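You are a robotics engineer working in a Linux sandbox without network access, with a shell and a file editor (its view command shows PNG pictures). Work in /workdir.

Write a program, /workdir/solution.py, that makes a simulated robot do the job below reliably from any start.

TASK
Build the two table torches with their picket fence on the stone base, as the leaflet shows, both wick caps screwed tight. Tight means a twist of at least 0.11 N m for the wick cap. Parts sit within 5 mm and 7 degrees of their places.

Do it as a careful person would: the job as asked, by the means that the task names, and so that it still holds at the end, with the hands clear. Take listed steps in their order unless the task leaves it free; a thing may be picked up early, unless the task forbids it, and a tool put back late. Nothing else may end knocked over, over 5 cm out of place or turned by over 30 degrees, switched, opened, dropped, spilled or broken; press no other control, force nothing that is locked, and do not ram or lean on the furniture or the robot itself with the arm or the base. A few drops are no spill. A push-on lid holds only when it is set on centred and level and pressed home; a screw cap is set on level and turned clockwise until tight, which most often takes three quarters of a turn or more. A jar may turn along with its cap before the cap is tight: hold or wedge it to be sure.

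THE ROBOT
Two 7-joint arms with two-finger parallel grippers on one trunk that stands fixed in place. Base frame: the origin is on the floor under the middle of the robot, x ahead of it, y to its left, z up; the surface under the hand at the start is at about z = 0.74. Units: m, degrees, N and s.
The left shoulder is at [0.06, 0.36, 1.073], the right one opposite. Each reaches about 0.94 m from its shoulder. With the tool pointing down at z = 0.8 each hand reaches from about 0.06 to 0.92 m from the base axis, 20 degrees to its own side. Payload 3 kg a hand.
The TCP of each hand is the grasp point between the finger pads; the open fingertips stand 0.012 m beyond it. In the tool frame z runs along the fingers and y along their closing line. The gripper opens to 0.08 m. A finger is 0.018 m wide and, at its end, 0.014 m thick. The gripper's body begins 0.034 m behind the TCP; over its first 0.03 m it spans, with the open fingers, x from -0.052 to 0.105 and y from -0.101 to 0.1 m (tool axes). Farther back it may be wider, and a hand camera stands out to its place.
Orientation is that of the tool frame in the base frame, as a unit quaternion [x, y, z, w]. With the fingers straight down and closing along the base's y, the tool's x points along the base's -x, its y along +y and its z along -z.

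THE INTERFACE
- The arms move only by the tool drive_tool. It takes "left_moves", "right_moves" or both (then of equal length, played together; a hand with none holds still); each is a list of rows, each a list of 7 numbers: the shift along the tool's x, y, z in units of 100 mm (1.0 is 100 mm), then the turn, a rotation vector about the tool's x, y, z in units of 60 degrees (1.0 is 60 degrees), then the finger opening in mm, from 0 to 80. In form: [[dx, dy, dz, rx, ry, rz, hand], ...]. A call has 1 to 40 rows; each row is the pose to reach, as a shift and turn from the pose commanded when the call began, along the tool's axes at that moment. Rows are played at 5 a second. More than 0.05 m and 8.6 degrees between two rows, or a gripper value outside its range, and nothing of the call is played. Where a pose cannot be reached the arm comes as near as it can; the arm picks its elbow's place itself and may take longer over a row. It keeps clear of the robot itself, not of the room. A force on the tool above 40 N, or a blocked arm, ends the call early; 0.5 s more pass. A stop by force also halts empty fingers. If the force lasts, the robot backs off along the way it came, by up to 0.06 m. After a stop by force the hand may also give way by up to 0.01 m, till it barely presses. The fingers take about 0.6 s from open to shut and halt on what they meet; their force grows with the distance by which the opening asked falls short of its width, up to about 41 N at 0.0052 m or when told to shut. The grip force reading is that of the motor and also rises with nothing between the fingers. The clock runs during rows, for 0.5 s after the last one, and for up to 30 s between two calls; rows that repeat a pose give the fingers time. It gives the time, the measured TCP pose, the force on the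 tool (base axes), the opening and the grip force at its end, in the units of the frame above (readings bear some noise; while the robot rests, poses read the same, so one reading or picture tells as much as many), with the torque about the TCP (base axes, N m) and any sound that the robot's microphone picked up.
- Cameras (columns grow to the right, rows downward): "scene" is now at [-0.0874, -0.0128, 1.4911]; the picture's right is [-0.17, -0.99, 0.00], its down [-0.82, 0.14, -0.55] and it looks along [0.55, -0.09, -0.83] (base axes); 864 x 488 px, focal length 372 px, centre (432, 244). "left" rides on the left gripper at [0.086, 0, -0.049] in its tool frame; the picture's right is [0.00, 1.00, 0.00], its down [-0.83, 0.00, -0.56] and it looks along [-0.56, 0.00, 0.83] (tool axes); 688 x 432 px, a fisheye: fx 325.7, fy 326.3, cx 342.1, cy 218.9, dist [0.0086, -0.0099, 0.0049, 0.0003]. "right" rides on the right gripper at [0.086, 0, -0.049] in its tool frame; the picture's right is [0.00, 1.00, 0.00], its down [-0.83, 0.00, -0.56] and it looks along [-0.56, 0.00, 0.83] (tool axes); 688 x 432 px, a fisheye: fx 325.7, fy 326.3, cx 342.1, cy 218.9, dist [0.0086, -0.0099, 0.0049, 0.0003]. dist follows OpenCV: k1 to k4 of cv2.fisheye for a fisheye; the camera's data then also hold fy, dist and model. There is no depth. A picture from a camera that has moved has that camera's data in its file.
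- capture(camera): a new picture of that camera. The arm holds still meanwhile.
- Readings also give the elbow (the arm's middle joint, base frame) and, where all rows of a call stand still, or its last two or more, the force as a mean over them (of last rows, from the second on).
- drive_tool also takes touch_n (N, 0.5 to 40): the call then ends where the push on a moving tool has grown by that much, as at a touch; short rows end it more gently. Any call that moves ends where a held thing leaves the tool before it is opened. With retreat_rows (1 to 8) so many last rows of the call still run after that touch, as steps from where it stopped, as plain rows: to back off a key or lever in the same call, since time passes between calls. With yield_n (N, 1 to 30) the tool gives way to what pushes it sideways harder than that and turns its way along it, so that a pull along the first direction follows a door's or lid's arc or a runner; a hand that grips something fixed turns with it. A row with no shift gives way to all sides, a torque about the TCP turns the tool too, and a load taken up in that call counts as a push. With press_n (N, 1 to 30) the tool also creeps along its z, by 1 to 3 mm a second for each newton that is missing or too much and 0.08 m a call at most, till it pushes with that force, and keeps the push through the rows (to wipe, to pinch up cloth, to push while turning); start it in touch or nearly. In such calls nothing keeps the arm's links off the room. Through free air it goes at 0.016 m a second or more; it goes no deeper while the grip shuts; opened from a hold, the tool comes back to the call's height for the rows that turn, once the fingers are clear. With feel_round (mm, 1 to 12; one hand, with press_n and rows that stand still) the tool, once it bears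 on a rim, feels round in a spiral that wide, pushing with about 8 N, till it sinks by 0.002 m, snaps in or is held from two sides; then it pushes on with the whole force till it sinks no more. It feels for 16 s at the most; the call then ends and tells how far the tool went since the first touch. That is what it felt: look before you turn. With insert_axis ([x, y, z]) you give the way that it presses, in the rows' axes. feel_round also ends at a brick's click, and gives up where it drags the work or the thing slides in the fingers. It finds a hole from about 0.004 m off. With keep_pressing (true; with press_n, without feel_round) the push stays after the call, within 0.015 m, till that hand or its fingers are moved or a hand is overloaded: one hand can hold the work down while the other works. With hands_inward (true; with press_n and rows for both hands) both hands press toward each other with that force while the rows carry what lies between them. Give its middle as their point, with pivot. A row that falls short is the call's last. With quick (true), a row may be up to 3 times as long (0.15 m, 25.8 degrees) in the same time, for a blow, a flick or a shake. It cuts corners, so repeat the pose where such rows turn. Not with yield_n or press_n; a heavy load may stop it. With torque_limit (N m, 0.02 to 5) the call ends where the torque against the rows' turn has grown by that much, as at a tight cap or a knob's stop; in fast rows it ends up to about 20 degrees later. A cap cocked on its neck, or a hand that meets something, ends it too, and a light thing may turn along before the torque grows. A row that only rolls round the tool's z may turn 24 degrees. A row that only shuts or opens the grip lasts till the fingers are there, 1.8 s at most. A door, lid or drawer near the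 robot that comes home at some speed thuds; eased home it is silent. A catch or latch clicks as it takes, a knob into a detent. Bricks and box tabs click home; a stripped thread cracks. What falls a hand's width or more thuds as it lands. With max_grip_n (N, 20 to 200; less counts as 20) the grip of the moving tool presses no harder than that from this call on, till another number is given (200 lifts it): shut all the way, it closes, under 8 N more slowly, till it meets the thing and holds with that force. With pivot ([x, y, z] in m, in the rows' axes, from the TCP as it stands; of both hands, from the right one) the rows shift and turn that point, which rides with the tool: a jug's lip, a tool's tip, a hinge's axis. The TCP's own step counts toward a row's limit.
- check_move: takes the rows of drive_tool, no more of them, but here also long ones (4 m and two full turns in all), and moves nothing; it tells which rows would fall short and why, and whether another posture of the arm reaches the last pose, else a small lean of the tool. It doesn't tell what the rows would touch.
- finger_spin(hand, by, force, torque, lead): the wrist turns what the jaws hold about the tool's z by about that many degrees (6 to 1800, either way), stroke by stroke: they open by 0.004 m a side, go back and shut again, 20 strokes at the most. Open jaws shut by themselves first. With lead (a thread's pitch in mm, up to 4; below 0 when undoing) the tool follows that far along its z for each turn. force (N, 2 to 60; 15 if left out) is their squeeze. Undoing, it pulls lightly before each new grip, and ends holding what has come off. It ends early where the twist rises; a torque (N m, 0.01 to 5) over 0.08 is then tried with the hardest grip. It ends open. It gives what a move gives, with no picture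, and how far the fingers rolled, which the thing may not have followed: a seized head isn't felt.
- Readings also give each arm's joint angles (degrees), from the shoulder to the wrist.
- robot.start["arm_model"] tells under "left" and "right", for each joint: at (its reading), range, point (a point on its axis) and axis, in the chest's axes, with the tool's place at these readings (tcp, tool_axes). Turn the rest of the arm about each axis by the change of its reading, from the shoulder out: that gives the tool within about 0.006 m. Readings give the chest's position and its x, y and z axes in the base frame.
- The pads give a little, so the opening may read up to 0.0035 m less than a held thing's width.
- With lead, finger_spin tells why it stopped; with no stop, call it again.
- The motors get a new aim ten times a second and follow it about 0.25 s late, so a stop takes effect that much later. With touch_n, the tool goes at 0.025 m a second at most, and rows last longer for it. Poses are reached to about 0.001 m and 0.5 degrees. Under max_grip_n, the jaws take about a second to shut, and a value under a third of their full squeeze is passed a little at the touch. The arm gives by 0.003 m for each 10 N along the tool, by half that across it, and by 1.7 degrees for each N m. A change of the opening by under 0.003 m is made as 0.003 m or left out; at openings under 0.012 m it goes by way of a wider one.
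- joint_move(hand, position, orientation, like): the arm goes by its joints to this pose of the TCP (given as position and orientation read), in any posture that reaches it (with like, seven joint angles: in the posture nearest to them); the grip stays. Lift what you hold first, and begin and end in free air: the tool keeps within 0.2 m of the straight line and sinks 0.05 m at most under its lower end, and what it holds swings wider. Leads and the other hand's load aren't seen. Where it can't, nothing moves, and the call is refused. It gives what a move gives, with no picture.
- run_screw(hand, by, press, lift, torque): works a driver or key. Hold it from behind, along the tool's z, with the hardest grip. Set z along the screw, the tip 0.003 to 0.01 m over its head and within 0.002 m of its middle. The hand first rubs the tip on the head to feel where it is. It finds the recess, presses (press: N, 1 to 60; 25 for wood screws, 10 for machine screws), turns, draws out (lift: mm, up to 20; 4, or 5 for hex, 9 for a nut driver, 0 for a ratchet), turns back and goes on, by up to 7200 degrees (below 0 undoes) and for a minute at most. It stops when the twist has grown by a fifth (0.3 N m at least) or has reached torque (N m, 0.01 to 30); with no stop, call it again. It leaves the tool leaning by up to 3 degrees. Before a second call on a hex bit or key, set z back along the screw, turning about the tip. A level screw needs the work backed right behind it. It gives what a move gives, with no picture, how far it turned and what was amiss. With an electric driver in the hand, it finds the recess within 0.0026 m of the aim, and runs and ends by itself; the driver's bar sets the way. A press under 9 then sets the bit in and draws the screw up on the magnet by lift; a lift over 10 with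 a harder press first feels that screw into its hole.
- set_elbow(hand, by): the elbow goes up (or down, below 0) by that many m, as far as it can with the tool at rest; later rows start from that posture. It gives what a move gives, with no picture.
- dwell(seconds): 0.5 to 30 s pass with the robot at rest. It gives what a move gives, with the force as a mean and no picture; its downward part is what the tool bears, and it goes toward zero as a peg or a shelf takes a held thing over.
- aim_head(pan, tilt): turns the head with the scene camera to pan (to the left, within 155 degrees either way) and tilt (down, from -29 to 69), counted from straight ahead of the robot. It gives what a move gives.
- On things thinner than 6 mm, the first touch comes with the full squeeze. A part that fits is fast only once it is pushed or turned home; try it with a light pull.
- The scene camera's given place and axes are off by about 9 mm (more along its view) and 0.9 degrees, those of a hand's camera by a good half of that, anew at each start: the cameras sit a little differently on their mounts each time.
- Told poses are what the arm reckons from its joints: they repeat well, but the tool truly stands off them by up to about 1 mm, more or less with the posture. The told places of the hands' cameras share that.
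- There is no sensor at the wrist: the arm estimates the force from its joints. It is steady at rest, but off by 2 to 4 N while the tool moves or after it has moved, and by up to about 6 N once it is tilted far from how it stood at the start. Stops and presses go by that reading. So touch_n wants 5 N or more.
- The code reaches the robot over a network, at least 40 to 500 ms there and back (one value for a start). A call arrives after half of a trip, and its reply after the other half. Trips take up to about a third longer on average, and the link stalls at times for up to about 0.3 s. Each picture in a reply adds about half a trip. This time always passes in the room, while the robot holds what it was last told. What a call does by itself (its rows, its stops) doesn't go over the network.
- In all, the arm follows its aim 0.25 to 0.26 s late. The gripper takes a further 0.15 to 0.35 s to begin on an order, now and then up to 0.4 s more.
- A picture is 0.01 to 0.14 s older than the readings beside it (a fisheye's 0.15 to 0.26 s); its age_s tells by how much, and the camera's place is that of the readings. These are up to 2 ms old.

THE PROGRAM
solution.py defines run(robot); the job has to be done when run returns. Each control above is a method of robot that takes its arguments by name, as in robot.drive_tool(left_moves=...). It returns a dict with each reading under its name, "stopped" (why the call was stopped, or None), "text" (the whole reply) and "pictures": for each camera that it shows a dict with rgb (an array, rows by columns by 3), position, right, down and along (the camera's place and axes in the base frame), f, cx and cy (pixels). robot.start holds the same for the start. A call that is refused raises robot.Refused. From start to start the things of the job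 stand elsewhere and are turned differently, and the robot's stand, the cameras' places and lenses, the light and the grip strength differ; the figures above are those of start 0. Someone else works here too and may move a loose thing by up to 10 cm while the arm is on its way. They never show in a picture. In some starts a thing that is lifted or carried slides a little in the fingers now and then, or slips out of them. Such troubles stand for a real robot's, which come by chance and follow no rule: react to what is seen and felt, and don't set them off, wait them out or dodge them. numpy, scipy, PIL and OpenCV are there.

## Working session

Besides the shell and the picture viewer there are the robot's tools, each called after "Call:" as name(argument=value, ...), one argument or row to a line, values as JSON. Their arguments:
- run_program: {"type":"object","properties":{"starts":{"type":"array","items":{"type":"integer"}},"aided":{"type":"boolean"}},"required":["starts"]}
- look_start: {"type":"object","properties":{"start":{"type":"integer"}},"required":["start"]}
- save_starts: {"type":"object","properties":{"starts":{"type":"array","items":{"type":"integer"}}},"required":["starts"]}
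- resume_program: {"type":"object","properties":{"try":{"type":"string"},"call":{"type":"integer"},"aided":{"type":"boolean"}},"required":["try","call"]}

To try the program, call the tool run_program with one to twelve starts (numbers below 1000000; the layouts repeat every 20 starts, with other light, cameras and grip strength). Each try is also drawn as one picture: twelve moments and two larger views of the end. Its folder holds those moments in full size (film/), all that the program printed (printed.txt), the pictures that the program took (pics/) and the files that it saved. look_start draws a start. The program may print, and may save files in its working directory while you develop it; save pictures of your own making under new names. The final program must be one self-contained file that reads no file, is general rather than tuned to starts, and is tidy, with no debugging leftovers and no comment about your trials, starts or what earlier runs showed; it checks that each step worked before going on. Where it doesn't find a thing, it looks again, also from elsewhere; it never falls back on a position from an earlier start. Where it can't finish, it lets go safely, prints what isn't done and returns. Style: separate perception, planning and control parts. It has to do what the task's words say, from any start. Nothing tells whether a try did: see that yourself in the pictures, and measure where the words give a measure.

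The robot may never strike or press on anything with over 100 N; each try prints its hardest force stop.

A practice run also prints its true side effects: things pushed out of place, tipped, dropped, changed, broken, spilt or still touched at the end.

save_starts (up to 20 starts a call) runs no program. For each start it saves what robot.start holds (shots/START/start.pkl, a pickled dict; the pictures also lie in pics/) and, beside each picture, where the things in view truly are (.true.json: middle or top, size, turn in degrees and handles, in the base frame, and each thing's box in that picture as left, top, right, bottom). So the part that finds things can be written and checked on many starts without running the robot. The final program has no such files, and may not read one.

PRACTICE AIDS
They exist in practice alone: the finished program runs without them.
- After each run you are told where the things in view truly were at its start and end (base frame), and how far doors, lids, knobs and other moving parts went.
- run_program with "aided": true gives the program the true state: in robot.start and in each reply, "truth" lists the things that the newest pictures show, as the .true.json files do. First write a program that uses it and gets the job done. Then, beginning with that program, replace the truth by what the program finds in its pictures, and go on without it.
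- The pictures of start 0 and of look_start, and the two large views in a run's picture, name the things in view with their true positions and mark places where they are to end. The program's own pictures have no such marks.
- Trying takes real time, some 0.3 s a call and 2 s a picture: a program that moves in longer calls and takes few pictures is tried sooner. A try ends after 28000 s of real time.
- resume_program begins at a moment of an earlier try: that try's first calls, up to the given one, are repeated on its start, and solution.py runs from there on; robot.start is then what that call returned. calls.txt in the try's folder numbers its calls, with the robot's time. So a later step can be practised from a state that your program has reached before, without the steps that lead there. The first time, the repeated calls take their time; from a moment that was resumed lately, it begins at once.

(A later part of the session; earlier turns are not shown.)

```bash
cd /workdir && cat build.sh && wc -l src/*.py && sed -n 1,420p solution.py
```

```text
#!/bin/bash
cd /workdir; if [ "$1" = final ]; then F=$(ls src/*.py); else F="$(ls src/*.py) dev/trace.py $*"; fi
python3 -c "
import sys
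open('solution.py','w').write('\n\n\n'.join(open(f).read().strip('\n') for f in sys.argv[1:])+'\n')" $F
python3 -m py_compile solution.py && wc -l solution.py
    69 src/10_head.py
   257 src/20_shapes.py
    97 src/30_view.py
   117 src/35_fit.py
    86 src/40_search.py
   231 src/50_world.py
   196 src/60_body.py
   457 src/65_plan.py
   161 src/70_control.py
   430 src/80_job.py
  2101 total
"""Builds the two table torches and their picket fence on the stone base.

The steps follow the leaflet: canes into the stone, fence over the canes, baskets on the
canes, canisters into the baskets, wick caps on and tight. Lengths are in m, angles in
degrees. The parts of this file: shapes, perception, planning, control, the job.
"""
from collections import Counter
from contextlib import suppress
from dataclasses import dataclass, replace
from functools import cache, cached_property, partial
from itertools import islice, product

import cv2
import numpy as np
from scipy.ndimage import binary_erosion, binary_opening
from scipy.spatial import ConvexHull, KDTree
from scipy.spatial.distance import cdist
from scipy.spatial.transform import Rotation

cv2.setNumThreads(1)

TABLE = 0.74
UP = np.array([0.0, 0.0, 1.0])


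class Trouble(Exception):
    """A step did not work."""


def placed(position, yaw=0.0):
    """The upright frame at a position, as a 4 x 4 matrix."""
    frame = np.eye(4)
    frame[:3, :3] = Rotation.from_euler("z", yaw, degrees=True).as_matrix()
    frame[:3, 3] = position
    return frame


def nudge(change):
    """The frame for a shift and a turn (a rotation vector in rad)."""
    frame = placed(change[:3])
    frame[:3, :3] = Rotation.from_rotvec(change[3:]).as_matrix()
    return frame


def tipped(lean):
    """The frame whose z leans toward -x, which is toward a fence's face."""
    return nudge(np.radians([0, 0, 0, 0, -lean, 0]))


def apply(frame, points):
    return np.asarray(points) @ frame[:3, :3].T + frame[:3, 3]


def yaw_of(frame):
    return np.degrees(np.arctan2(frame[1, 0], frame[0, 0]))


def lean_of(frame):
    return np.degrees(np.arccos(np.clip(frame[2, 2], -1, 1)))


def wrapped(angle):
    return (angle + 180) % 360 - 180


def length(vectors):
    return np.linalg.norm(vectors, axis=-1)


# ======================================================================== shapes


def ring(radius, z, x=0.0, y=0.0, count=40):
    turn = np.linspace(0, 2 * np.pi, count, endpoint=False)
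    return np.c_[x + radius * np.cos(turn), y + radius * np.sin(turn), np.full(count, z)]


def lathe(*profile):
    """A convex round body from (radius, height) pairs."""
    return np.concatenate([ring(radius, z) for radius, z in profile])


def block(xs, ys, zs):
    return np.array([(x, y, z) for x in xs for y in ys for z in zs], float)


def trace(corners, spacing):
    """Evenly spaced points and their directions along a closed line."""
    steps = np.roll(corners, -1, axis=0) - corners
    sizes = length(steps)
    ends = np.cumsum(sizes)
    at = np.arange(spacing / 2, ends[-1], spacing)
    i = np.searchsorted(ends, at)
    directions = steps[i] / sizes[i, None]
    return corners[i] + directions * (at - ends[i] + sizes[i])[:, None], directions


class Shape:
    """A thing as convex pieces, and further edges that show on it. Its origin is under its foot."""

    def __init__(self, colour, pieces, edges=(), spacing=0.002):
        self.colour, self.pieces, self.edges, self.spacing = colour, pieces, list(edges), spacing
        self.faces = [np.unique(ConvexHull(piece).equations.round(7), axis=0) for piece in pieces]
        self.corners = np.concatenate(pieces)
        self.height = self.corners[:, 2].max()

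    def moved(self, frame):
        return Shape(self.colour, [apply(frame, piece) for piece in self.pieces],
                     [apply(frame, edge) for edge in self.edges], self.spacing)

    def distance(self, points):
        """About how far the points are outside the thing; below 0 inside."""
        return np.min([(points @ f[:, :3].T + f[:, 3]).max(axis=1) for f in self.faces], axis=0)

    @cached_property
    def balls(self):
        """Small balls (x, y, z, radius) that line the surface from within."""
        axes = [np.arange(low + 0.002, high, 0.008) for low, high in zip(self.corners.min(0), self.corners.max(0))]
        points = np.stack(np.meshgrid(*axes), axis=-1).reshape(-1, 3)
        sparse = np.unique(np.round(self.corners / 0.005), axis=0, return_index=True)[1]
        balls = np.r_[np.c_[points, -self.distance(points)], np.c_[self.corners[sparse], 0 * sparse]]
        return balls[(balls[:, 3] >= 0) & (balls[:, 3] < 0.008)]

    def hides(self, eye, points, skin=0.0004):
        """Which of the points lie behind the thing as seen from the eye."""
        hidden = np.zeros(len(points), bool)
        for faces in self.faces:
            rate = (points - eye) @ faces[:, :3].T
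            reach = -(faces[:, :3] @ eye + faces[:, 3] + skin) / np.where(rate == 0, 1e-12, rate)
            enters = np.where(rate < 0, reach, 0).max(axis=1)
            leaves = np.where(rate >= 0, reach, 1).min(axis=1)
            hidden |= enters < np.minimum(leaves, 1)
        return hidden

    def outline(self, eye):
        """Points and directions of the edges that can be seen from the eye."""
        along = self.corners.mean(axis=0) - eye
        axes = np.linalg.svd(along[None])[2]
        lines = list(self.edges)
        for piece in self.pieces:
            seen = (piece - eye) @ axes.T
            flat = (seen[:, 1:] / seen[:, :1]).astype(np.float32)
            lines.append(piece[cv2.convexHull(flat, returnPoints=False)[:, 0]])
        traces = [trace(line, self.spacing) for line in lines]
        points, directions = (np.concatenate(part) for part in zip(*traces))
        shown = ~self.hides(eye, points)
        return points[shown], directions[shown]


HOLE_Y = 0.07
STONE_TOP = 0.036
STONE_SHAPE = Shape(
    "sand", [block((-0.055, 0.055), (-0.12, 0.12), (0, STONE_TOP))],
    [block((-0.055, 0.055), (-0.12, 0.12), (STONE_TOP,))[[0, 1, 3, 2]]]
    + [ring(0.0106, STONE_TOP, y=y) for y in (-HOLE_Y, HOLE_Y)], spacing=0.003)


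CANE_SHAPE = Shape("bamboo", [lathe((0.0083, 0), (0.01, 0.0037), (0.01, 0.1363), (0.0083, 0.14))])

# What a cane stands in, be it its holder or the stone.
SOCKET_SHAPE = Shape("sand", [lathe((0.018, -0.006), (0.018, 0.026))])

FACE_X, WALL_X, BACK_X = -0.023, -0.019, 0.019
PLATE_TOP = 0.008
PICKET = ((0.009, 0), (0.009, 0.0634), (0.0059, 0.072), (0, 0.0785))
FENCE_SHAPE = Shape(
    "white",
    [block((WALL_X, BACK_X), (-0.095, 0.095), (0, PLATE_TOP)),
     block((WALL_X, -0.0147), (-0.095, 0.095), (0.0465, 0.0558))]
    + [np.concatenate([block((FACE_X, WALL_X), (y - half, y + half), (z,)) for half, z in PICKET])
       for y in 0.028 * np.arange(-3, 4)],
    [ring(0.0112, PLATE_TOP, y=y) for y in (-HOLE_Y, HOLE_Y)], spacing=0.003)

BASKET_SHAPE = Shape(
    "wicker",
    [lathe((0.0149, 0), (0.0149, 0.02)), lathe((0.016, 0.011), (0.016, 0.018)),
     lathe((0.0158, 0.0207), (0.026, 0.0455), (0.0262, 0.0815), (0.0234, 0.088))],
    [ring(0.022, 0.088)])

CANISTER_SHAPE = Shape(
    "black",
    [lathe((0.0196, 0), (0.021, 0.0019), (0.021, 0.0528), (0.0196, 0.055)),
     lathe((0.0126, 0.05), (0.0126, 0.0622), (0.0114, 0.065))])

CAP_SHAPE = Shape(
    "copper",
    [lathe((0.0151, 0), (0.016, 0.0005), (0.016, 0.0135), (0.014, 0.015)),
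     lathe((0.0046, 0.0192), (0.0051, 0.0304), (0.0035, 0.033))],
    [ring(0.0153, 0.0142)], spacing=0.0015)

# The leaflet leans back on its stand. Its origin is at the middle of its front edge.
LEAFLET_SHAPE = Shape(
    "white", [np.concatenate([block((x,), (-0.21, 0.21), (z,)) for x, z in ((0, 0), (0.135, 0.262), (0.193, 0))])],
    spacing=0.006)

BALL_SHAPE = Shape(
    "pink", [lathe(*((0.052 * np.cos(turn), 0.088 * np.sin(turn)) for turn in np.radians(range(-84, 85, 14))))],
    spacing=0.004).moved(placed((0, 0, 0.056)) @ tipped(90))

# A finger's pad, tip, shank and root as seen along the tool's x: y from its inner face, and z.
FINGER = (((0.0002, 0.0089), (0.009, 0.0089), (0.009, -0.0063), (0.0002, -0.0063)),
          ((0.009, 0.0089), (0.014, 0.0089), (0.014, -0.0063), (0.009, -0.0063)),
          ((0.008, -0.0066), (0.0155, -0.0066), (0.026, -0.0225), (0.0183, -0.0225)),
          ((0.013, -0.0235), (0.026, -0.0235), (0.026, -0.036), (0.013, -0.036)))


@cache
def fingers_shape(opening):
    """Both fingers, in the tool's frame."""
    return Shape("black", [np.array([(x, side * (opening / 2 + y), z) for x in (-0.0088, 0.0088) for y, z in piece])
                           for side in (-1, 1) for piece in FINGER])


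PROPPED = (30, 45, 60, 75, 105, 120, 135)


@dataclass(frozen=True)
class Kind:
    """A kind of part and how it is handled. Heights count from the table."""
    name: str
    shape: Shape
    grip: tuple             # where the fingers take it, in its own frame
    width: float            # between the fingers
    opening: float          # of the fingers round it
    entry: float            # the height at which it begins to go onto its seat
    seat: float
    stands: float = 0.0     # the height of its foot where it is laid out
    round: bool = True
    lies: tuple = ()        # the leans at which it rests when it has fallen over
    props: tuple = PROPPED  # those that are tried for it where it has come to rest against something
    handles: tuple = ()     # how far from its foot the fingers may take it then
    aside: tuple = (0,)     # how far to the side of the grip they may take it to move it out of a tight place
    most_tip: float = 90.0  # how far the hand turns it up to stand it; 0 if it goes straight to its seat


STONE = Kind("stone", STONE_SHAPE, (0, 0, 0), 0.11, 0, entry=0, seat=0, round=False)
LEAFLET = Kind("leaflet", LEAFLET_SHAPE, (0, 0, 0), 0, 0, entry=0, seat=0, round=False)
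BALL = Kind("ball", BALL_SHAPE, (0, 0, 0), 0, 0, entry=0, seat=0, round=False)
CANE = Kind("cane", CANE_SHAPE, (0, 0, 0.122), 0.0192, 0.044, entry=STONE_TOP, seat=0.008, stands=0.006,
            lies=(90,), handles=(0.115, 0.07, 0.025))
FENCE = Kind("fence", FENCE_SHAPE, (-0.021, 0, 0.07), 0.0036, 0.03, entry=0.148, seat=STONE_TOP, round=False,
             lies=(90, -90, -118), props=(40, 55, 72, -58, -73, -105), aside=(0, -0.028, 0.028, -0.056, 0.056))
BASKET = Kind("basket", BASKET_SHAPE, (0, 0, 0.070), 0.052, 0.075, entry=0.148, seat=0.126,
              lies=(76, 90, 179), handles=(0.068, 0.01))
CANISTER = Kind("canister", CANISTER_SHAPE, (0, 0, 0.054), 0.0406, 0.064, entry=0.214, seat=0.1715,
                lies=(90,), handles=(0.043, 0.0325), most_tip=85)
CAP = Kind("cap", CAP_SHAPE, (0, 0, 0.018), 0.031, 0.054, entry=0.2365, seat=0.2335,
           lies=(90, 123), handles=(0.011,), most_tip=0)
TORCHES = {"left": HOLE_Y, "right": -HOLE_Y}
# The parts in the leaflet's order, with their seats along the stone.
PARTS = {kind: TORCHES if kind.round else {"picket": 0.0} for kind in (CANE, FENCE, BASKET, CANISTER, CAP)}
SEATS = [(kind, y) for kind, seats in PARTS.items() for y in seats.values()]
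GOES_ON = {FENCE: CANE, BASKET: CANE, CANISTER: BASKET, CAP: CANISTER}
CAP_TIGHT = 0.2265
LOWEST_GRIP = 0.018
UPSIDE_DOWN = 170


@dataclass(eq=False)
class Thing:
    kind: Kind
    frame: np.ndarray

    @property
    def shape(self):
        return self.kind.shape

    @property
    def place(self):
        return self.frame[:3, 3]

    @property
    def middle(self):
        return apply(self.frame, self.shape.height / 2 * UP)

    @property
    def lowest(self):
        """The height of its lowest point over the table."""
        return apply(self.frame, self.shape.corners)[:, 2].min() - TABLE

    @property
    def fallen(self):
        return lean_of(self.frame) > (8 if self.kind.round else 30)

    @property
    def heading(self):
        """The way its foot points if it has fallen; else the way its x points, if that matters."""
        if self.fallen:
            return np.degrees(np.arctan2(-self.frame[1, 2], -self.frame[0, 2]))
        return 0.0 if self.kind.round else yaw_of(self.frame)

    def grips(self):
        """The points at which the fingers may take it, the best one first."""
        standing = self.kind.grip + np.outer(self.kind.aside, (0, 1, 0))
        points = apply(self.frame, np.outer(self.kind.handles, UP) if self.fallen else standing)
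        return np.maximum(points, (-np.inf, -np.inf, TABLE + self.lowest + LOWEST_GRIP))

    def balls(self):
        return np.c_[apply(self.frame, self.shape.balls[:, :3]), self.shape.balls[:, 3]]

    def upright(self):
        """The thing as it stands on the table once it has settled on its foot."""
        return Thing(self.kind, placed([*self.middle[:2], TABLE], self.heading))

    def set_on(self, spot, turn=0.0, tip=0.0):
        """The thing as it touches the table with its middle over a spot, turned about the vertical and tipped up."""
        hinge = np.cross(self.frame[:3, 2], UP)
        tilt = nudge(np.r_[0, 0, 0, np.radians(tip) * hinge / max(length(hinge), 1e-9)])
        there = Thing(self.kind, placed([*spot[:2], TABLE], turn) @ tilt @ placed(-self.middle) @ self.frame)
        there.frame[2, 3] -= there.lowest
        return there

    def span(self, tool):
        """How far a tool's fingers have to be apart to pass on both sides of it."""
        balls = Thing(self.kind, np.linalg.inv(tool) @ self.frame).balls()
        between = balls[np.abs(balls[:, 0]) - balls[:, 3] < 0.012]
        return 2 * (np.abs(between[:, 1]) + between[:, 3]).max(initial=0)

    def gripped(self, tool):
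        """Its frame from a tool once the fingers have set it square and centred it."""
        frame = np.linalg.inv(tool) @ self.frame
        axis = frame[:3, 2]
        if abs(axis[1]) < 0.7:
            frame = nudge(np.r_[0, 0, 0, Rotation.align_vectors(axis * (1, 0, 1), axis)[0].as_rotvec()]) @ frame
            frame[1, 3] -= apply(frame, self.kind.grip)[1]
        return frame


# ======================================================================== perception

# Bounds on log(R/G), log(G/B) and log(G), each counted from the table's own colour.
COLOURS = {
    "table": ((-0.15, 0.17), (-0.045, 0.11), (-1.6, 0.7)),
    "sand": ((0.22, 0.38), (-0.02, 0.17), (-0.85, 1.0)),
    "white": ((0.07, 0.28), (-0.24, -0.02), (-0.65, 1.2)),
    "bamboo": ((0.27, 0.50), (0.18, 0.60), (-1.0, 0.6)),
    "wicker": ((0.25, 0.53), (-0.08, 0.42), (-3.5, -0.35)),
    "black": ((0.05, 0.30), (-0.28, -0.04), (-2.5, -0.7)),
    "copper": ((0.36, 0.85), (0.05, 0.70), (-1.3, 0.7)),
    "orange": ((0.90, 2.00), (-0.05, 0.70), (-1.8, 0.4)),
    "pink": ((1.00, 3.50), (-2.50, -0.50), (-3.5, 0.4)),
}
BIT = {name: np.uint16(1 << i) for i, name in enumerate(COLOURS)}
DIM = np.log(33)
FINGER_ROW = 305
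HAND_CAMERA = (0.086, 0, -0.049)


class View:
    """One picture, with the place and lens of its camera. A hand's camera is placed by the tool's frame."""

    def __init__(self, picture, tool=None, hiders=()):
        self.rgb = np.ascontiguousarray(picture["rgb"], np.uint8)
        self.told = np.eye(4)
        self.told[:3, :3] = np.array([picture["right"], picture["down"], picture["along"]]).T
        self.told[:3, 3] = picture["position"] if tool is None else apply(tool, HAND_CAMERA)
        self.focal = np.array([picture["f"], picture.get("fy", picture["f"])])
        self.centre = np.array([picture["cx"], picture["cy"]])
        self.fisheye = picture.get("dist")
        self.tool, self.hiders = tool, list(hiders)
        self.correct(np.zeros(6))

    @cached_property
    def smooth(self):
        return cv2.GaussianBlur(self.rgb.astype(np.float32), (0, 0), 0.6)

    @cached_property
    def colours(self):
        """For each pixel, the bits of the colours that it may have. The table is what is greenest."""
        red, green, blue = cv2.split(np.log(cv2.GaussianBlur(self.rgb.astype(np.float32), (0, 0), 1) + 6))
        tones = cv2.merge([red - green, green - blue, green])
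        greenness = (2 * green - red - blue) * (green > DIM)
        tones -= np.median(tones[greenness >= 0.7 * np.percentile(greenness, 98)], axis=0)
        bits = sum((cv2.inRange(tones, *np.transpose(bounds)) > 0) * BIT[name] for name, bounds in COLOURS.items())
        bits[self.rgb[..., 0] > 248] = BIT["sand"] | BIT["white"] | BIT["copper"] | BIT["bamboo"]
        return bits

    def colours_at(self, points):
        """The colour bits at the points, and which of the points are in clear view."""
        pixels = self.project(points)
        shown = self.shows(pixels)
        columns, rows = np.moveaxis(np.rint(pixels * shown[..., None]).astype(int), -1, 0)
        bits = self.colours[rows, columns] * shown
        if self.tool is not None:
            bits[rows >= FINGER_ROW] &= BIT["table"]
            shown &= (rows < FINGER_ROW) | (bits > 0)
        return bits, shown

    def correct(self, mount):
        """Takes the camera to sit on its mount by this shift and turn (rad) otherwise than told."""
        self.mount, self.frame = mount, self.told @ nudge(mount)
        self.eye = self.frame[:3, 3]

    def project(self, points):
        """Pixels of points in the base frame; far outside the picture for points behind it."""
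        seen = (points - self.eye.astype(points.dtype)) @ self.frame[:3, :3].astype(points.dtype)
        across, depth = seen[..., :2], seen[..., 2]
        if self.fisheye is None:
            scale = 1 / np.maximum(depth, 1e-4)
        else:
            radius = np.hypot(across[..., 0], across[..., 1]) + 1e-9
            angle = np.arctan2(radius, depth)
            scale = angle * np.polyval([*self.fisheye[::-1], 1], np.minimum(angle**2, 2)) / radius
        return (across * scale[..., None] * self.focal + self.centre).astype(points.dtype)

    def shows(self, pixels, border=2):
        size = np.array(self.rgb.shape[1::-1])
        inside = ((pixels >= border) & (pixels < size - 1 - border)).all(axis=-1)
        if self.fisheye is not None:
            inside &= length((pixels - self.centre) / self.focal) < 1.05
        return inside

    def edge_strength(self, pixels, normals, reach):
        """How sharply the colour changes at each half pixel along the normals."""
        steps = np.arange(-2 * reach - 2, 2 * reach + 3) / 2
        spots = pixels[:, None] + steps[:, None] * normals[:, None]
        along = normals[:, None, ::-1] * [1, -1]
        colour = sum(sample(self.smooth, spots + k * along) for k in (-1, 0, 1)) / 3
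        change = length(colour[:, 4:] - colour[:, :-4])
        level = length(colour[:, 4:] + colour[:, :-4]) / 2
```

View /workdir/runs/038_start1004/film.png

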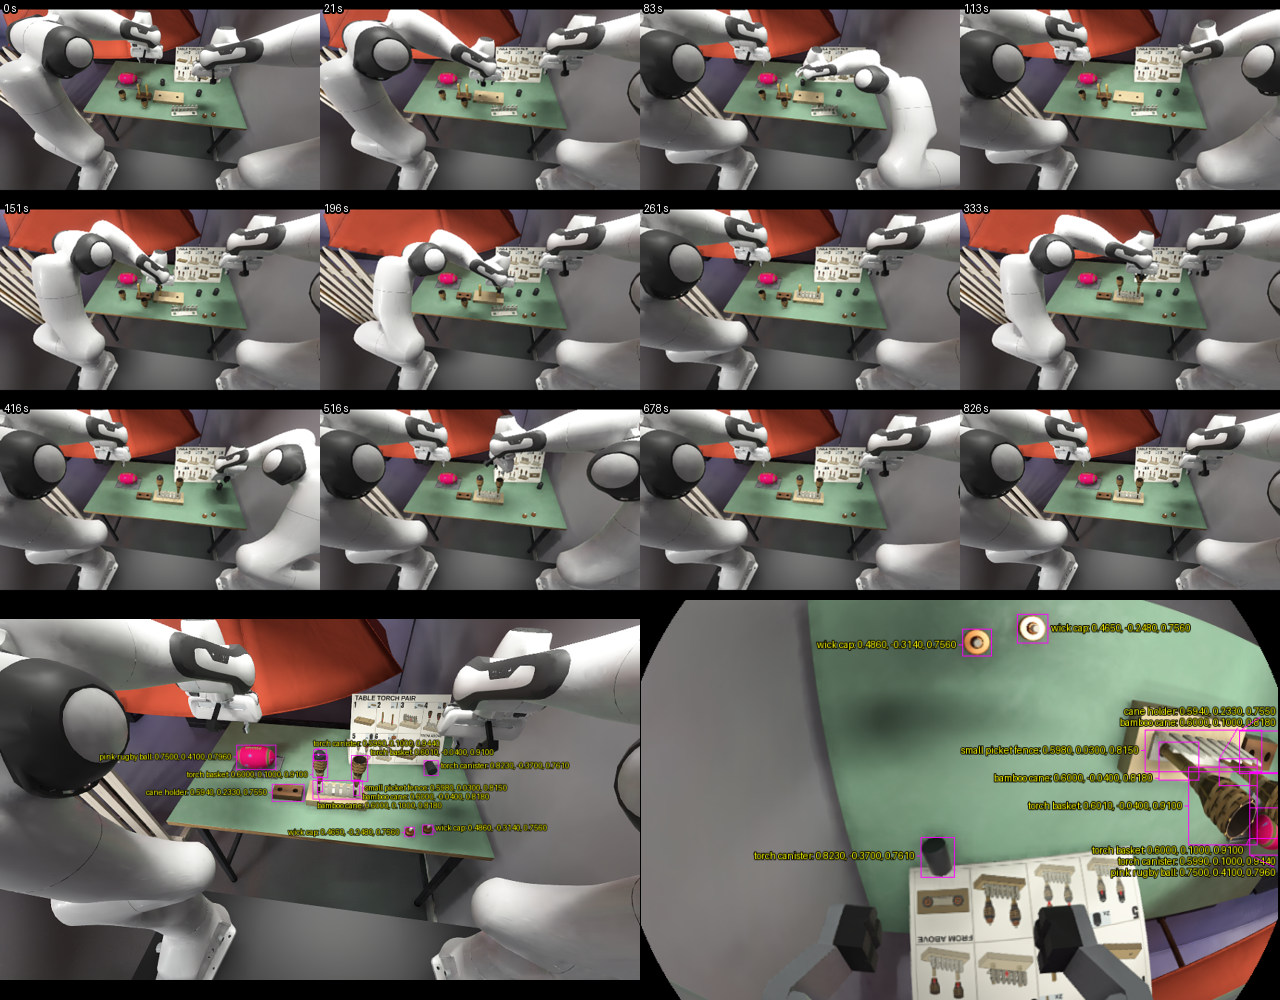

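```bash
cd /workdir && cat src/80_job.py
```

```text
# ======================================================================== the job

ATTEMPTS, MOST_MOVES = 8, 4
LIFT_STEP, CARRY_STEP = 0.015, 0.03
HOLD_OPENING, TURN_OPENING, MOST_STROKES = 0.058, 0.043, 10
# A last short turn with a grip so light that the fingers slide on the cap before its thread is strained.
SNUG_GRIP, SNUG_TURN = 20, 18
# At this height the fingertips pass over a cap that is screwed down, and meet one that is not.
GAUGE_Z = TABLE + CAP_TIGHT + 0.0305
# How far a finished torch may lean, as measured at its cap.
MOST_OFF = 0.003
# Where a part is aimed, from the place that the pictures give, when it keeps catching on the rim.
AIMS = ((0, 0), (0, 0), (0.0015, 0), (-0.0015, 0), (0, 0.0015), (0, -0.0015), (0.003, 0), (-0.003, 0))


@dataclass
class Load:
    """A thing in a hand: its frame from the tool, the stance in which it was picked, and the plan for it."""
    arm: Arm
    thing: Thing
    grip: np.ndarray
    origin: Stance
    plan: Transfer

    @property
    def foot(self):
        """The height of its lowest point over the table."""
        return Thing(self.thing.kind, self.arm.frame @ self.grip).lowest

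    def measure(self, views):
        """Corrects the grip by the views; tells whether they show the thing in the fingers."""
        fit = locate(self.thing.shape, self.grip, views, HELD, in_hand=True)
        if fit.support >= LEAST_SUPPORT:
            self.grip = fit.frame
        return fit.support >= LEAST_SUPPORT

    def tool(self, frame, height):
        """The tool's frame that has the thing upright over a frame, with its foot at a height over the table."""
        yaw = yaw_of(self.arm.frame @ self.grip if self.thing.kind.round else frame)
        return placed([*frame[:2, 3], TABLE + height], yaw) @ np.linalg.inv(self.grip)


class Job:
    def __init__(self, robot):
        self.robot, self.world = robot, World()
        self.arms = {hand: Arm(robot, hand) for hand in SIDES}
        self.scenes = [View(robot.start["pictures"]["scene"])]
        self.planner, self.load, self.seat = None, None, None

    def steps(self):
        """The leaflet's steps in their order, each a name and an action."""
        steps = []
        for kind, seats in PARTS.items():
            for torch, y in seats.items():
                steps.append((f"fit the {torch} {kind.name}", partial(self.fit, kind, y)))
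                if kind is CAP:
                    steps.append((f"tighten the {torch} cap", partial(self.tighten, y)))
        return steps

    def work(self):
        """Does the steps, each again after trouble, and gives the names of those that are not done."""
        steps, failures, surveyed = self.steps(), 0, False
        while steps and failures < ATTEMPTS:
            try:
                if not surveyed:
                    self.clear_hands()
                    self.survey()
                    self.make_room()
                    surveyed = True
                steps[0][1]()
                steps, failures = steps[1:], 0
            except Trouble as trouble:
                print(f"Trying to {steps[0][0]}: {trouble}.")
                failures, surveyed = failures + 1, False
        with suppress(Trouble):
            self.clear_hands()
        return [name for name, _ in steps]

    # ---------------------------------------------------------------- looking round

    def get_ready(self):
        """Finds the stone with the head's camera and parks the hands on both sides of it."""
        world = self.world
        for head in ((0, 55), (20, 50), (-20, 50), (0, 40), None):
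            if world.spot_stone(self.scenes[-1:]):
                break
            if head is None:
                raise Trouble("the stone is not to be seen")
            self.scenes.append(look_ahead(self.robot, head))
        world.measure(world.stone, self.scenes[-1:], SPOTTED_STONE)
        world.middle = world.stone.place[:2].copy()
        for hand, arm in self.arms.items():
            arm.set_park(park_stance(hand, world.middle))
        self.planner = Planner(self.arms, world)
        for arm in self.arms.values():
            arm.go_park()
        self.scenes.append(look_ahead(self.robot))

    def tour(self, arm, stations):
        views = []
        for stance in survey_stances(arm.hand, self.world.middle, stations, TRAVEL_Z if self.world.built else 0):
            arm.fly(stance)
            views.append(arm.look())
        arm.go_park()
        return views

    def survey(self):
        """Looks over the whole table with both hands, and from more sides if a part is not found."""
        world = self.world
        if self.planner is None:
            self.get_ready()
        world.loose = []
        tours = {arm: self.tour(arm, STATIONS) for arm in self.arms.values()}
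        views = sum(tours.values(), [])
        for arm in tours:
            if arm.mount is None and world.spot_stone(views):
                arm.mount = world.calibrate(tours[arm])
        if not world.find_stone(views):
            raise Trouble("the stone is not to be seen")
        world.find_parts(views)
        if any(map(world.missing, PARTS)):
            more = [view for arm in tours for view in self.tour(arm, MORE_STATIONS)]
            views += more
            guesses = world.find_parts(views)
            if self.seat and self.seat not in world.built:
                world.find_seated(views, *self.seat)
            world.adopt(guesses, LEAST_SUPPORT)
        world.map_room(views, self.scenes)
        for arm in tours:
            arm.sides = world.sides

    def make_room(self):
        """Moves the parts that are on the stone, that have fallen, or that the torches would put out of reach."""
        world = self.world
        for thing in list(world.loose):
            y = world.due(thing)
            near = world.apart(thing.middle[None], [world.stone])[0] < 0.12 and thing.kind not in (CANE, FENCE)
            if self.seat and thing.kind is self.seat[0] and world.on_stone(thing):
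                if y == self.seat[1] and world.sits(thing, y):
                    world.loose.remove(thing)
                    world.built[self.seat] = thing
            elif world.on_stone(thing):
                self.make_ready(thing, y)
            elif (thing.fallen or near) and not self.planner.will_fit(thing, y, world.others(thing)):
                self.make_ready(thing, y)

    # ---------------------------------------------------------------- moving parts

    def fit(self, kind, y):
        """Takes a part of this kind and puts it on its seat at y along the stone."""
        if (kind, y) in self.world.built:
            return
        self.seat = kind, y
        plan = self.way_to_seat(kind, y)
        self.pick(plan)
        self.insert(y)
        load = self.let_go()
        self.check_seat(load, y)
        self.world.built[kind, y] = load.thing
        self.withdraw(load.arm)

    def way_to_seat(self, kind, y):
        """The best way for a part of this kind to its seat, if need be after moving it or its neighbours."""
        world, moved = self.world, set()
        for _ in range(MOST_MOVES):
            things = [thing for thing in world.loose if thing.kind is kind]
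            if not things:
                raise Trouble(f"no {kind.name} is to be seen")
            things = list(filter(world.on_stone, things)) or things
            if plan := self.planner.choose(things, y):
                return plan
            if not (any(self.make_ready(thing, y) or self.push(self.planner.roll_over, thing) for thing in things)
                    or self.move_neighbour(things, 0.11, moved)
                    or any(self.push(self.planner.shove, thing) for thing in things)
                    or self.move_neighbour(things, 0.2, moved)):
                break
        raise Trouble(f"there is no clear way for the {kind.name}")

    def move_neighbour(self, things, within, moved):
        """Moves the nearest other part that is not yet among the moved ones; tells whether there was one."""
        world = self.world
        gaps = {other: world.apart(other.middle[None], things)[0] for other in world.loose
                if other.kind is not things[0].kind and other not in moved}
        for other in sorted(gaps, key=gaps.get):
            if gaps[other] < within and self.make_ready(other, world.due(other)):
                moved.add(other)
                return True
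        return False

    def make_ready(self, thing, y):
        """Moves a part to a spot that is better for taking it to its seat; tells whether there was a way."""
        plan = self.planner.ready(thing, y, self.world.others(thing))
        if plan is None:
            return False
        self.pick(plan)
        self.set_down(plan.release)
        thing.frame = (plan.goal if 60 < lean_of(plan.goal.frame) < UPSIDE_DOWN else plan.goal.upright()).frame
        self.world.loose.append(thing)
        self.withdraw(self.arms[plan.grasp.hand])
        return True

    def push(self, planning, thing):
        """Pushes a part with shut fingers as the planning says, and looks round; tells whether there was a way."""
        plan = planning(thing, self.world.others(thing))
        if plan is None:
            return False
        arm, start = self.arms[plan.grasp.hand], self.reach(plan.grasp, steps=(0.005,))
        *way, free = map(start.shifted, plan.shifts)
        arm.feel(*((stance.frame, 0.003) for stance in way), force=plan.force)
        arm.feel((free.frame, 0.005), (free.hover().frame, 0.005))
        arm.set_fingers(thing.kind.opening)
        self.withdraw(arm)
        self.survey()
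        return True

    def reach(self, grasp, steps):
        """Brings a hand to a thing, with a new look at it before each leg; gives the stance that the hand has then."""
        arm, thing, stance = self.arms[grasp.hand], grasp.thing, grasp.stance
        arm.opening = grasp.opening
        arm.fly(*grasp.approach.stances, stance.hover())
        for step in steps:
            before, short = Thing(thing.kind, thing.frame), arm.frame[:3, 3] - stance.place
            if not self.world.measure(thing, [arm.look()], STANDING):
                raise Trouble(f"the {thing.kind.name} is no longer where it was")
            stance = replace(stance, place=apply(thing.frame @ np.linalg.inv(before.frame), stance.place),
                             yaw=stance.yaw + wrapped(thing.heading - before.heading))
            if arm.feel((placed(short) @ stance.frame, step), (stance.frame, step)):
                raise Trouble(f"the hand met something on its way to the {thing.kind.name}")
        return stance

    def pick(self, plan):
        """Takes the thing and carries it to over its goal."""
        arm, thing, world = self.arms[plan.grasp.hand], plan.grasp.thing, self.world
        stance = self.reach(plan.grasp, steps=(0.005, 0.002))
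        world.loose.remove(thing)
        plan.carry = self.planner.careful_carry(plan, arm.joints, world.others())
        self.take(arm, thing, stance, plan, plan.carry[0].place[2])
        arm.move(route([arm.stance, *plan.carry], arm.frame, CARRY_STEP))
        if not arm.loaded:
            raise Trouble(f"the {thing.kind.name} has slipped out of the fingers")

    def take(self, arm, thing, origin, plan, height):
        """Shuts the fingers on the thing between them and lifts it to a height."""
        arm.grasp(thing.kind, square=not thing.fallen)
        self.load = Load(arm, thing, thing.gripped(arm.frame), origin, plan)
        arm.move(route([arm.stance, *arm.stance.way_out(height)], arm.frame, LIFT_STEP))

    def sight(self, y):
        """Looks at the held part and its seat from two places; gives the frame where it goes in."""
        world, load = self.world, self.load
        arm, kind, steep = load.arm, load.thing.kind, load.plan.release.steep
        for _ in range(2):
            above = load.tool(world.mouth(kind, y), kind.entry + (0.06 if steep else 0.025))
            views = []
            for frame in (self.sidestep(arm, above, 0.04 if kind.round else 0.07), above):
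                arm.slide(frame, 0.025)
                views.append(arm.look())
            if not arm.loaded or not load.measure(views):
                raise Trouble(f"the {kind.name} is not seen in the fingers")
            for view in views:
                view.hiders.append((kind.shape, view.tool @ load.grip))
            before = world.stone.place.copy()
            if not (steep or world.find_stone(views)):
                raise Trouble("the stone is no longer where it was")
            if length(world.stone.place - before) < 0.01:
                break
            arm.fly(arm.stance.at(TRAVEL_Z))
        if not all(world.measure(bearer, views, BUILT) for bearer in world.bearers(kind, y)):
            raise Trouble(f"the seat for the {kind.name} is not seen clearly")
        return world.mouth(kind, y)

    def insert(self, y):
        """Lowers the held part until it rests on its seat."""
        load = self.load
        arm, kind = load.arm, load.thing.kind
        for aim in AIMS:
            mouth = placed([*aim, 0]) @ self.sight(y)
            arm.slide(load.tool(mouth, kind.entry + 0.006))
            inside, near = max(kind.entry - 0.006, kind.seat), min(kind.entry - 0.006, kind.seat + 0.006)
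            arm.feel((load.tool(mouth, inside), 0.0015), (load.tool(mouth, max(near, kind.seat)), 0.005),
                     (load.tool(mouth, kind.seat - 0.004), 0.0015))
            if load.foot < kind.seat + 0.006:
                return
            arm.lift(kind.entry + 0.025 - load.foot, 0.006)
        raise Trouble(f"the {kind.name} does not go onto its seat")

    def let_go(self):
        """Opens the fingers and lifts them off the thing."""
        load, self.load = self.load, None
        load.thing.frame = load.arm.frame @ load.grip
        load.arm.set_fingers(load.plan.grasp.opening)
        load.arm.lift(0.045, 0.008)
        return load

    def check_seat(self, load, y):
        """Looks whether a part sits in its place, and takes it off again if it sits badly."""
        arm, thing, seat = load.arm, load.thing, self.world.seat(load.thing.kind, y)
        above, views = arm.frame, []
        for frame in (None, self.sidestep(arm, placed(0.02 * UP) @ above, 0.04)):
            if frame is not None:
                arm.slide(frame, 0.025)
            views.append(arm.look())
            thing.frame = placed([*(above @ load.grip)[:2, 3], seat[2, 3]], yaw_of(thing.frame))
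            seen = self.world.measure(thing, views, PLACED)
            if seen and self.world.sits(thing, y):
                return
        if not seen:
            raise Trouble(f"the {thing.kind.name} is not seen on its seat")
        grasp = replace(arm.stance, place=apply(thing.frame, thing.kind.grip))
        arm.slide(grasp.raised(0.045).frame)
        arm.feel((grasp.frame, 0.003))
        self.take(arm, thing, load.origin, load.plan, load.plan.carry[-1].place[2])
        raise Trouble(f"the {thing.kind.name} sat badly")

    @staticmethod
    def sidestep(arm, frame, by):
        """A frame beside the given one for a second view: toward the shoulder, and back if the camera is on top."""
        toward = np.sign(frame[:3, 1] @ (arm.kinematics.points[0] - frame[:3, 3]))
        return frame @ placed((0, by * toward, -0.09 * (frame[2, 0] > 0.5)))

    def withdraw(self, arm):
        """Takes a hand straight up, and then to its park."""
        arm.fly(arm.stance.at(max(TRAVEL_Z, arm.frame[2, 3])))
        via, postures = self.planner.way_home(arm.hand, arm.joints, arm.stance) if self.world.sides else ((), ())
        arm.swing(postures)
        arm.go_park(*via)

    def set_down(self, stance):
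        """Lowers the held thing until it touches, to where the hand has this stance at most, and lets go."""
        self.load.arm.feel((stance.raised(0.012).frame, 0.005), (stance.raised(-0.002).frame, 0.0015))
        self.let_go()

    def clear_hands(self):
        """Puts back what is held, and parks the hands."""
        load = self.load
        if load and load.arm.loaded:
            arm, way = load.arm, load.plan.carry
            height = max(way[-1].place[2], arm.frame[2, 3])
            back = [stance.at(height) for stance in (arm.stance, *way[-2::-1])]
            with suppress(Trouble):
                arm.fly(*back, *load.origin.way_out(height)[::-1])
            self.set_down(arm.stance.at(load.origin.place[2]))
        self.load = None
        for arm in self.arms.values():
            if arm.park and length(arm.frame[:3, 3] - arm.park.place) > 0.01:
                arm.set_fingers(arm.width + 0.02 if arm.loaded else arm.opening)
                self.withdraw(arm)

    # ---------------------------------------------------------------- screwing

    def tighten(self, y):
        """Holds a canister with one hand and screws its cap tight with the other, and leaves the torch upright."""
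        world = self.world
        cap, seat = world.built[CAP, y], world.seat(CAP, y)[:3, 3]
        plan = self.planner.screwing(seat, world.others())
        if plan is None:
            raise Trouble("there is no clear way to hold the canister")
        holder, turner = self.arms[plan.holder], self.arms[plan.turner]
        holder.set_fingers(HOLD_OPENING)
        holder.swing(plan.postures[1:])
        try:
            for again in range(MOST_MOVES):
                self.hold(holder, plan, cap.place)
                cap.frame = placed([*seat[:2], cap.place[2]])
                if not again:
                    self.turn(turner, cap, plan.grip)
                self.unhand(holder, plan)
                if not world.measure(cap, [turner.look()], BUILT):
                    raise Trouble("the cap is not seen clearly")
                if length((cap.place - seat)[:2]) < MOST_OFF:
                    return
            raise Trouble("the torch does not stay upright")
        finally:
            turner.go_park(turner.stance.at(max(TRAVEL_Z, turner.frame[2, 3])))
            self.unhand(holder, plan)
            holder.slide(plan.high.frame, 0.03)
            holder.swing(plan.postures[-2::-1])

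    @staticmethod
    def hold(arm, plan, axis):
        """Takes the canister, whose axis is at the given point, and holds its torch upright."""
        lean = placed([*(axis - plan.grip.place)[:2], 0])
        arm.slide(lean @ plan.ready.frame, 0.03)
        if arm.feel((lean @ plan.hold.frame, 0.005)):
            raise Trouble("the hand met something on its way to the canister")
        arm.grasp(CANISTER)
        arm.slide(plan.hold.frame, 0.002)

    @staticmethod
    def unhand(arm, plan):
        arm.set_fingers(HOLD_OPENING)
        arm.slide(plan.ready.frame, 0.01)

    def turn(self, arm, cap, grip):
        """Screws the cap down till it is tight, and feels whether it has come all the way down."""
        arm.opening = TURN_OPENING
        arm.fly(grip.raised(0.05))
        if not self.world.measure(cap, [arm.look()], PLACED):
            raise Trouble("the cap is not seen clearly")
        grip = replace(grip, place=np.r_[cap.place[:2], SCREW_Z])
        if arm.feel((grip.raised(0.045).frame, 0.005), (grip.frame, 0.005)):
            raise Trouble("the hand met something on its way to the cap")
        for _ in range(MOST_STROKES):
            tight = arm.screw()
            arm.opening = TURN_OPENING
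            arm.fly(replace(grip, place=np.r_[arm.frame[:2, 3], SCREW_Z]))
            if tight:
                break
        else:
            raise Trouble("the cap does not get tight")
        arm.set_fingers(0, force=SNUG_GRIP)
        if abs(arm.width - CAP.width) > 0.003:
            raise Trouble("the fingers did not close on the cap")
        arm.move(glide(arm.frame, arm.frame @ placed((0, 0, 0), SNUG_TURN), turn=3))
        arm.set_fingers(TURN_OPENING)
        arm.slide(arm.stance.at(GAUGE_Z).frame, 0.004)
        arm.set_fingers(CAP.width - 0.008)
        down = arm.width < CAP.width - 0.005
        arm.set_fingers(TURN_OPENING)
        if not down:
            raise Trouble("the cap is not screwed down")
        cap.frame = placed([*arm.frame[:2, 3], TABLE + CAP_TIGHT])
        arm.lift(0.04)


def run(robot):
    undone = Job(robot).work()
    print("Not done: " + ", ".join(undone) + "." if undone else "Both torches are built and their caps are tight.")
```

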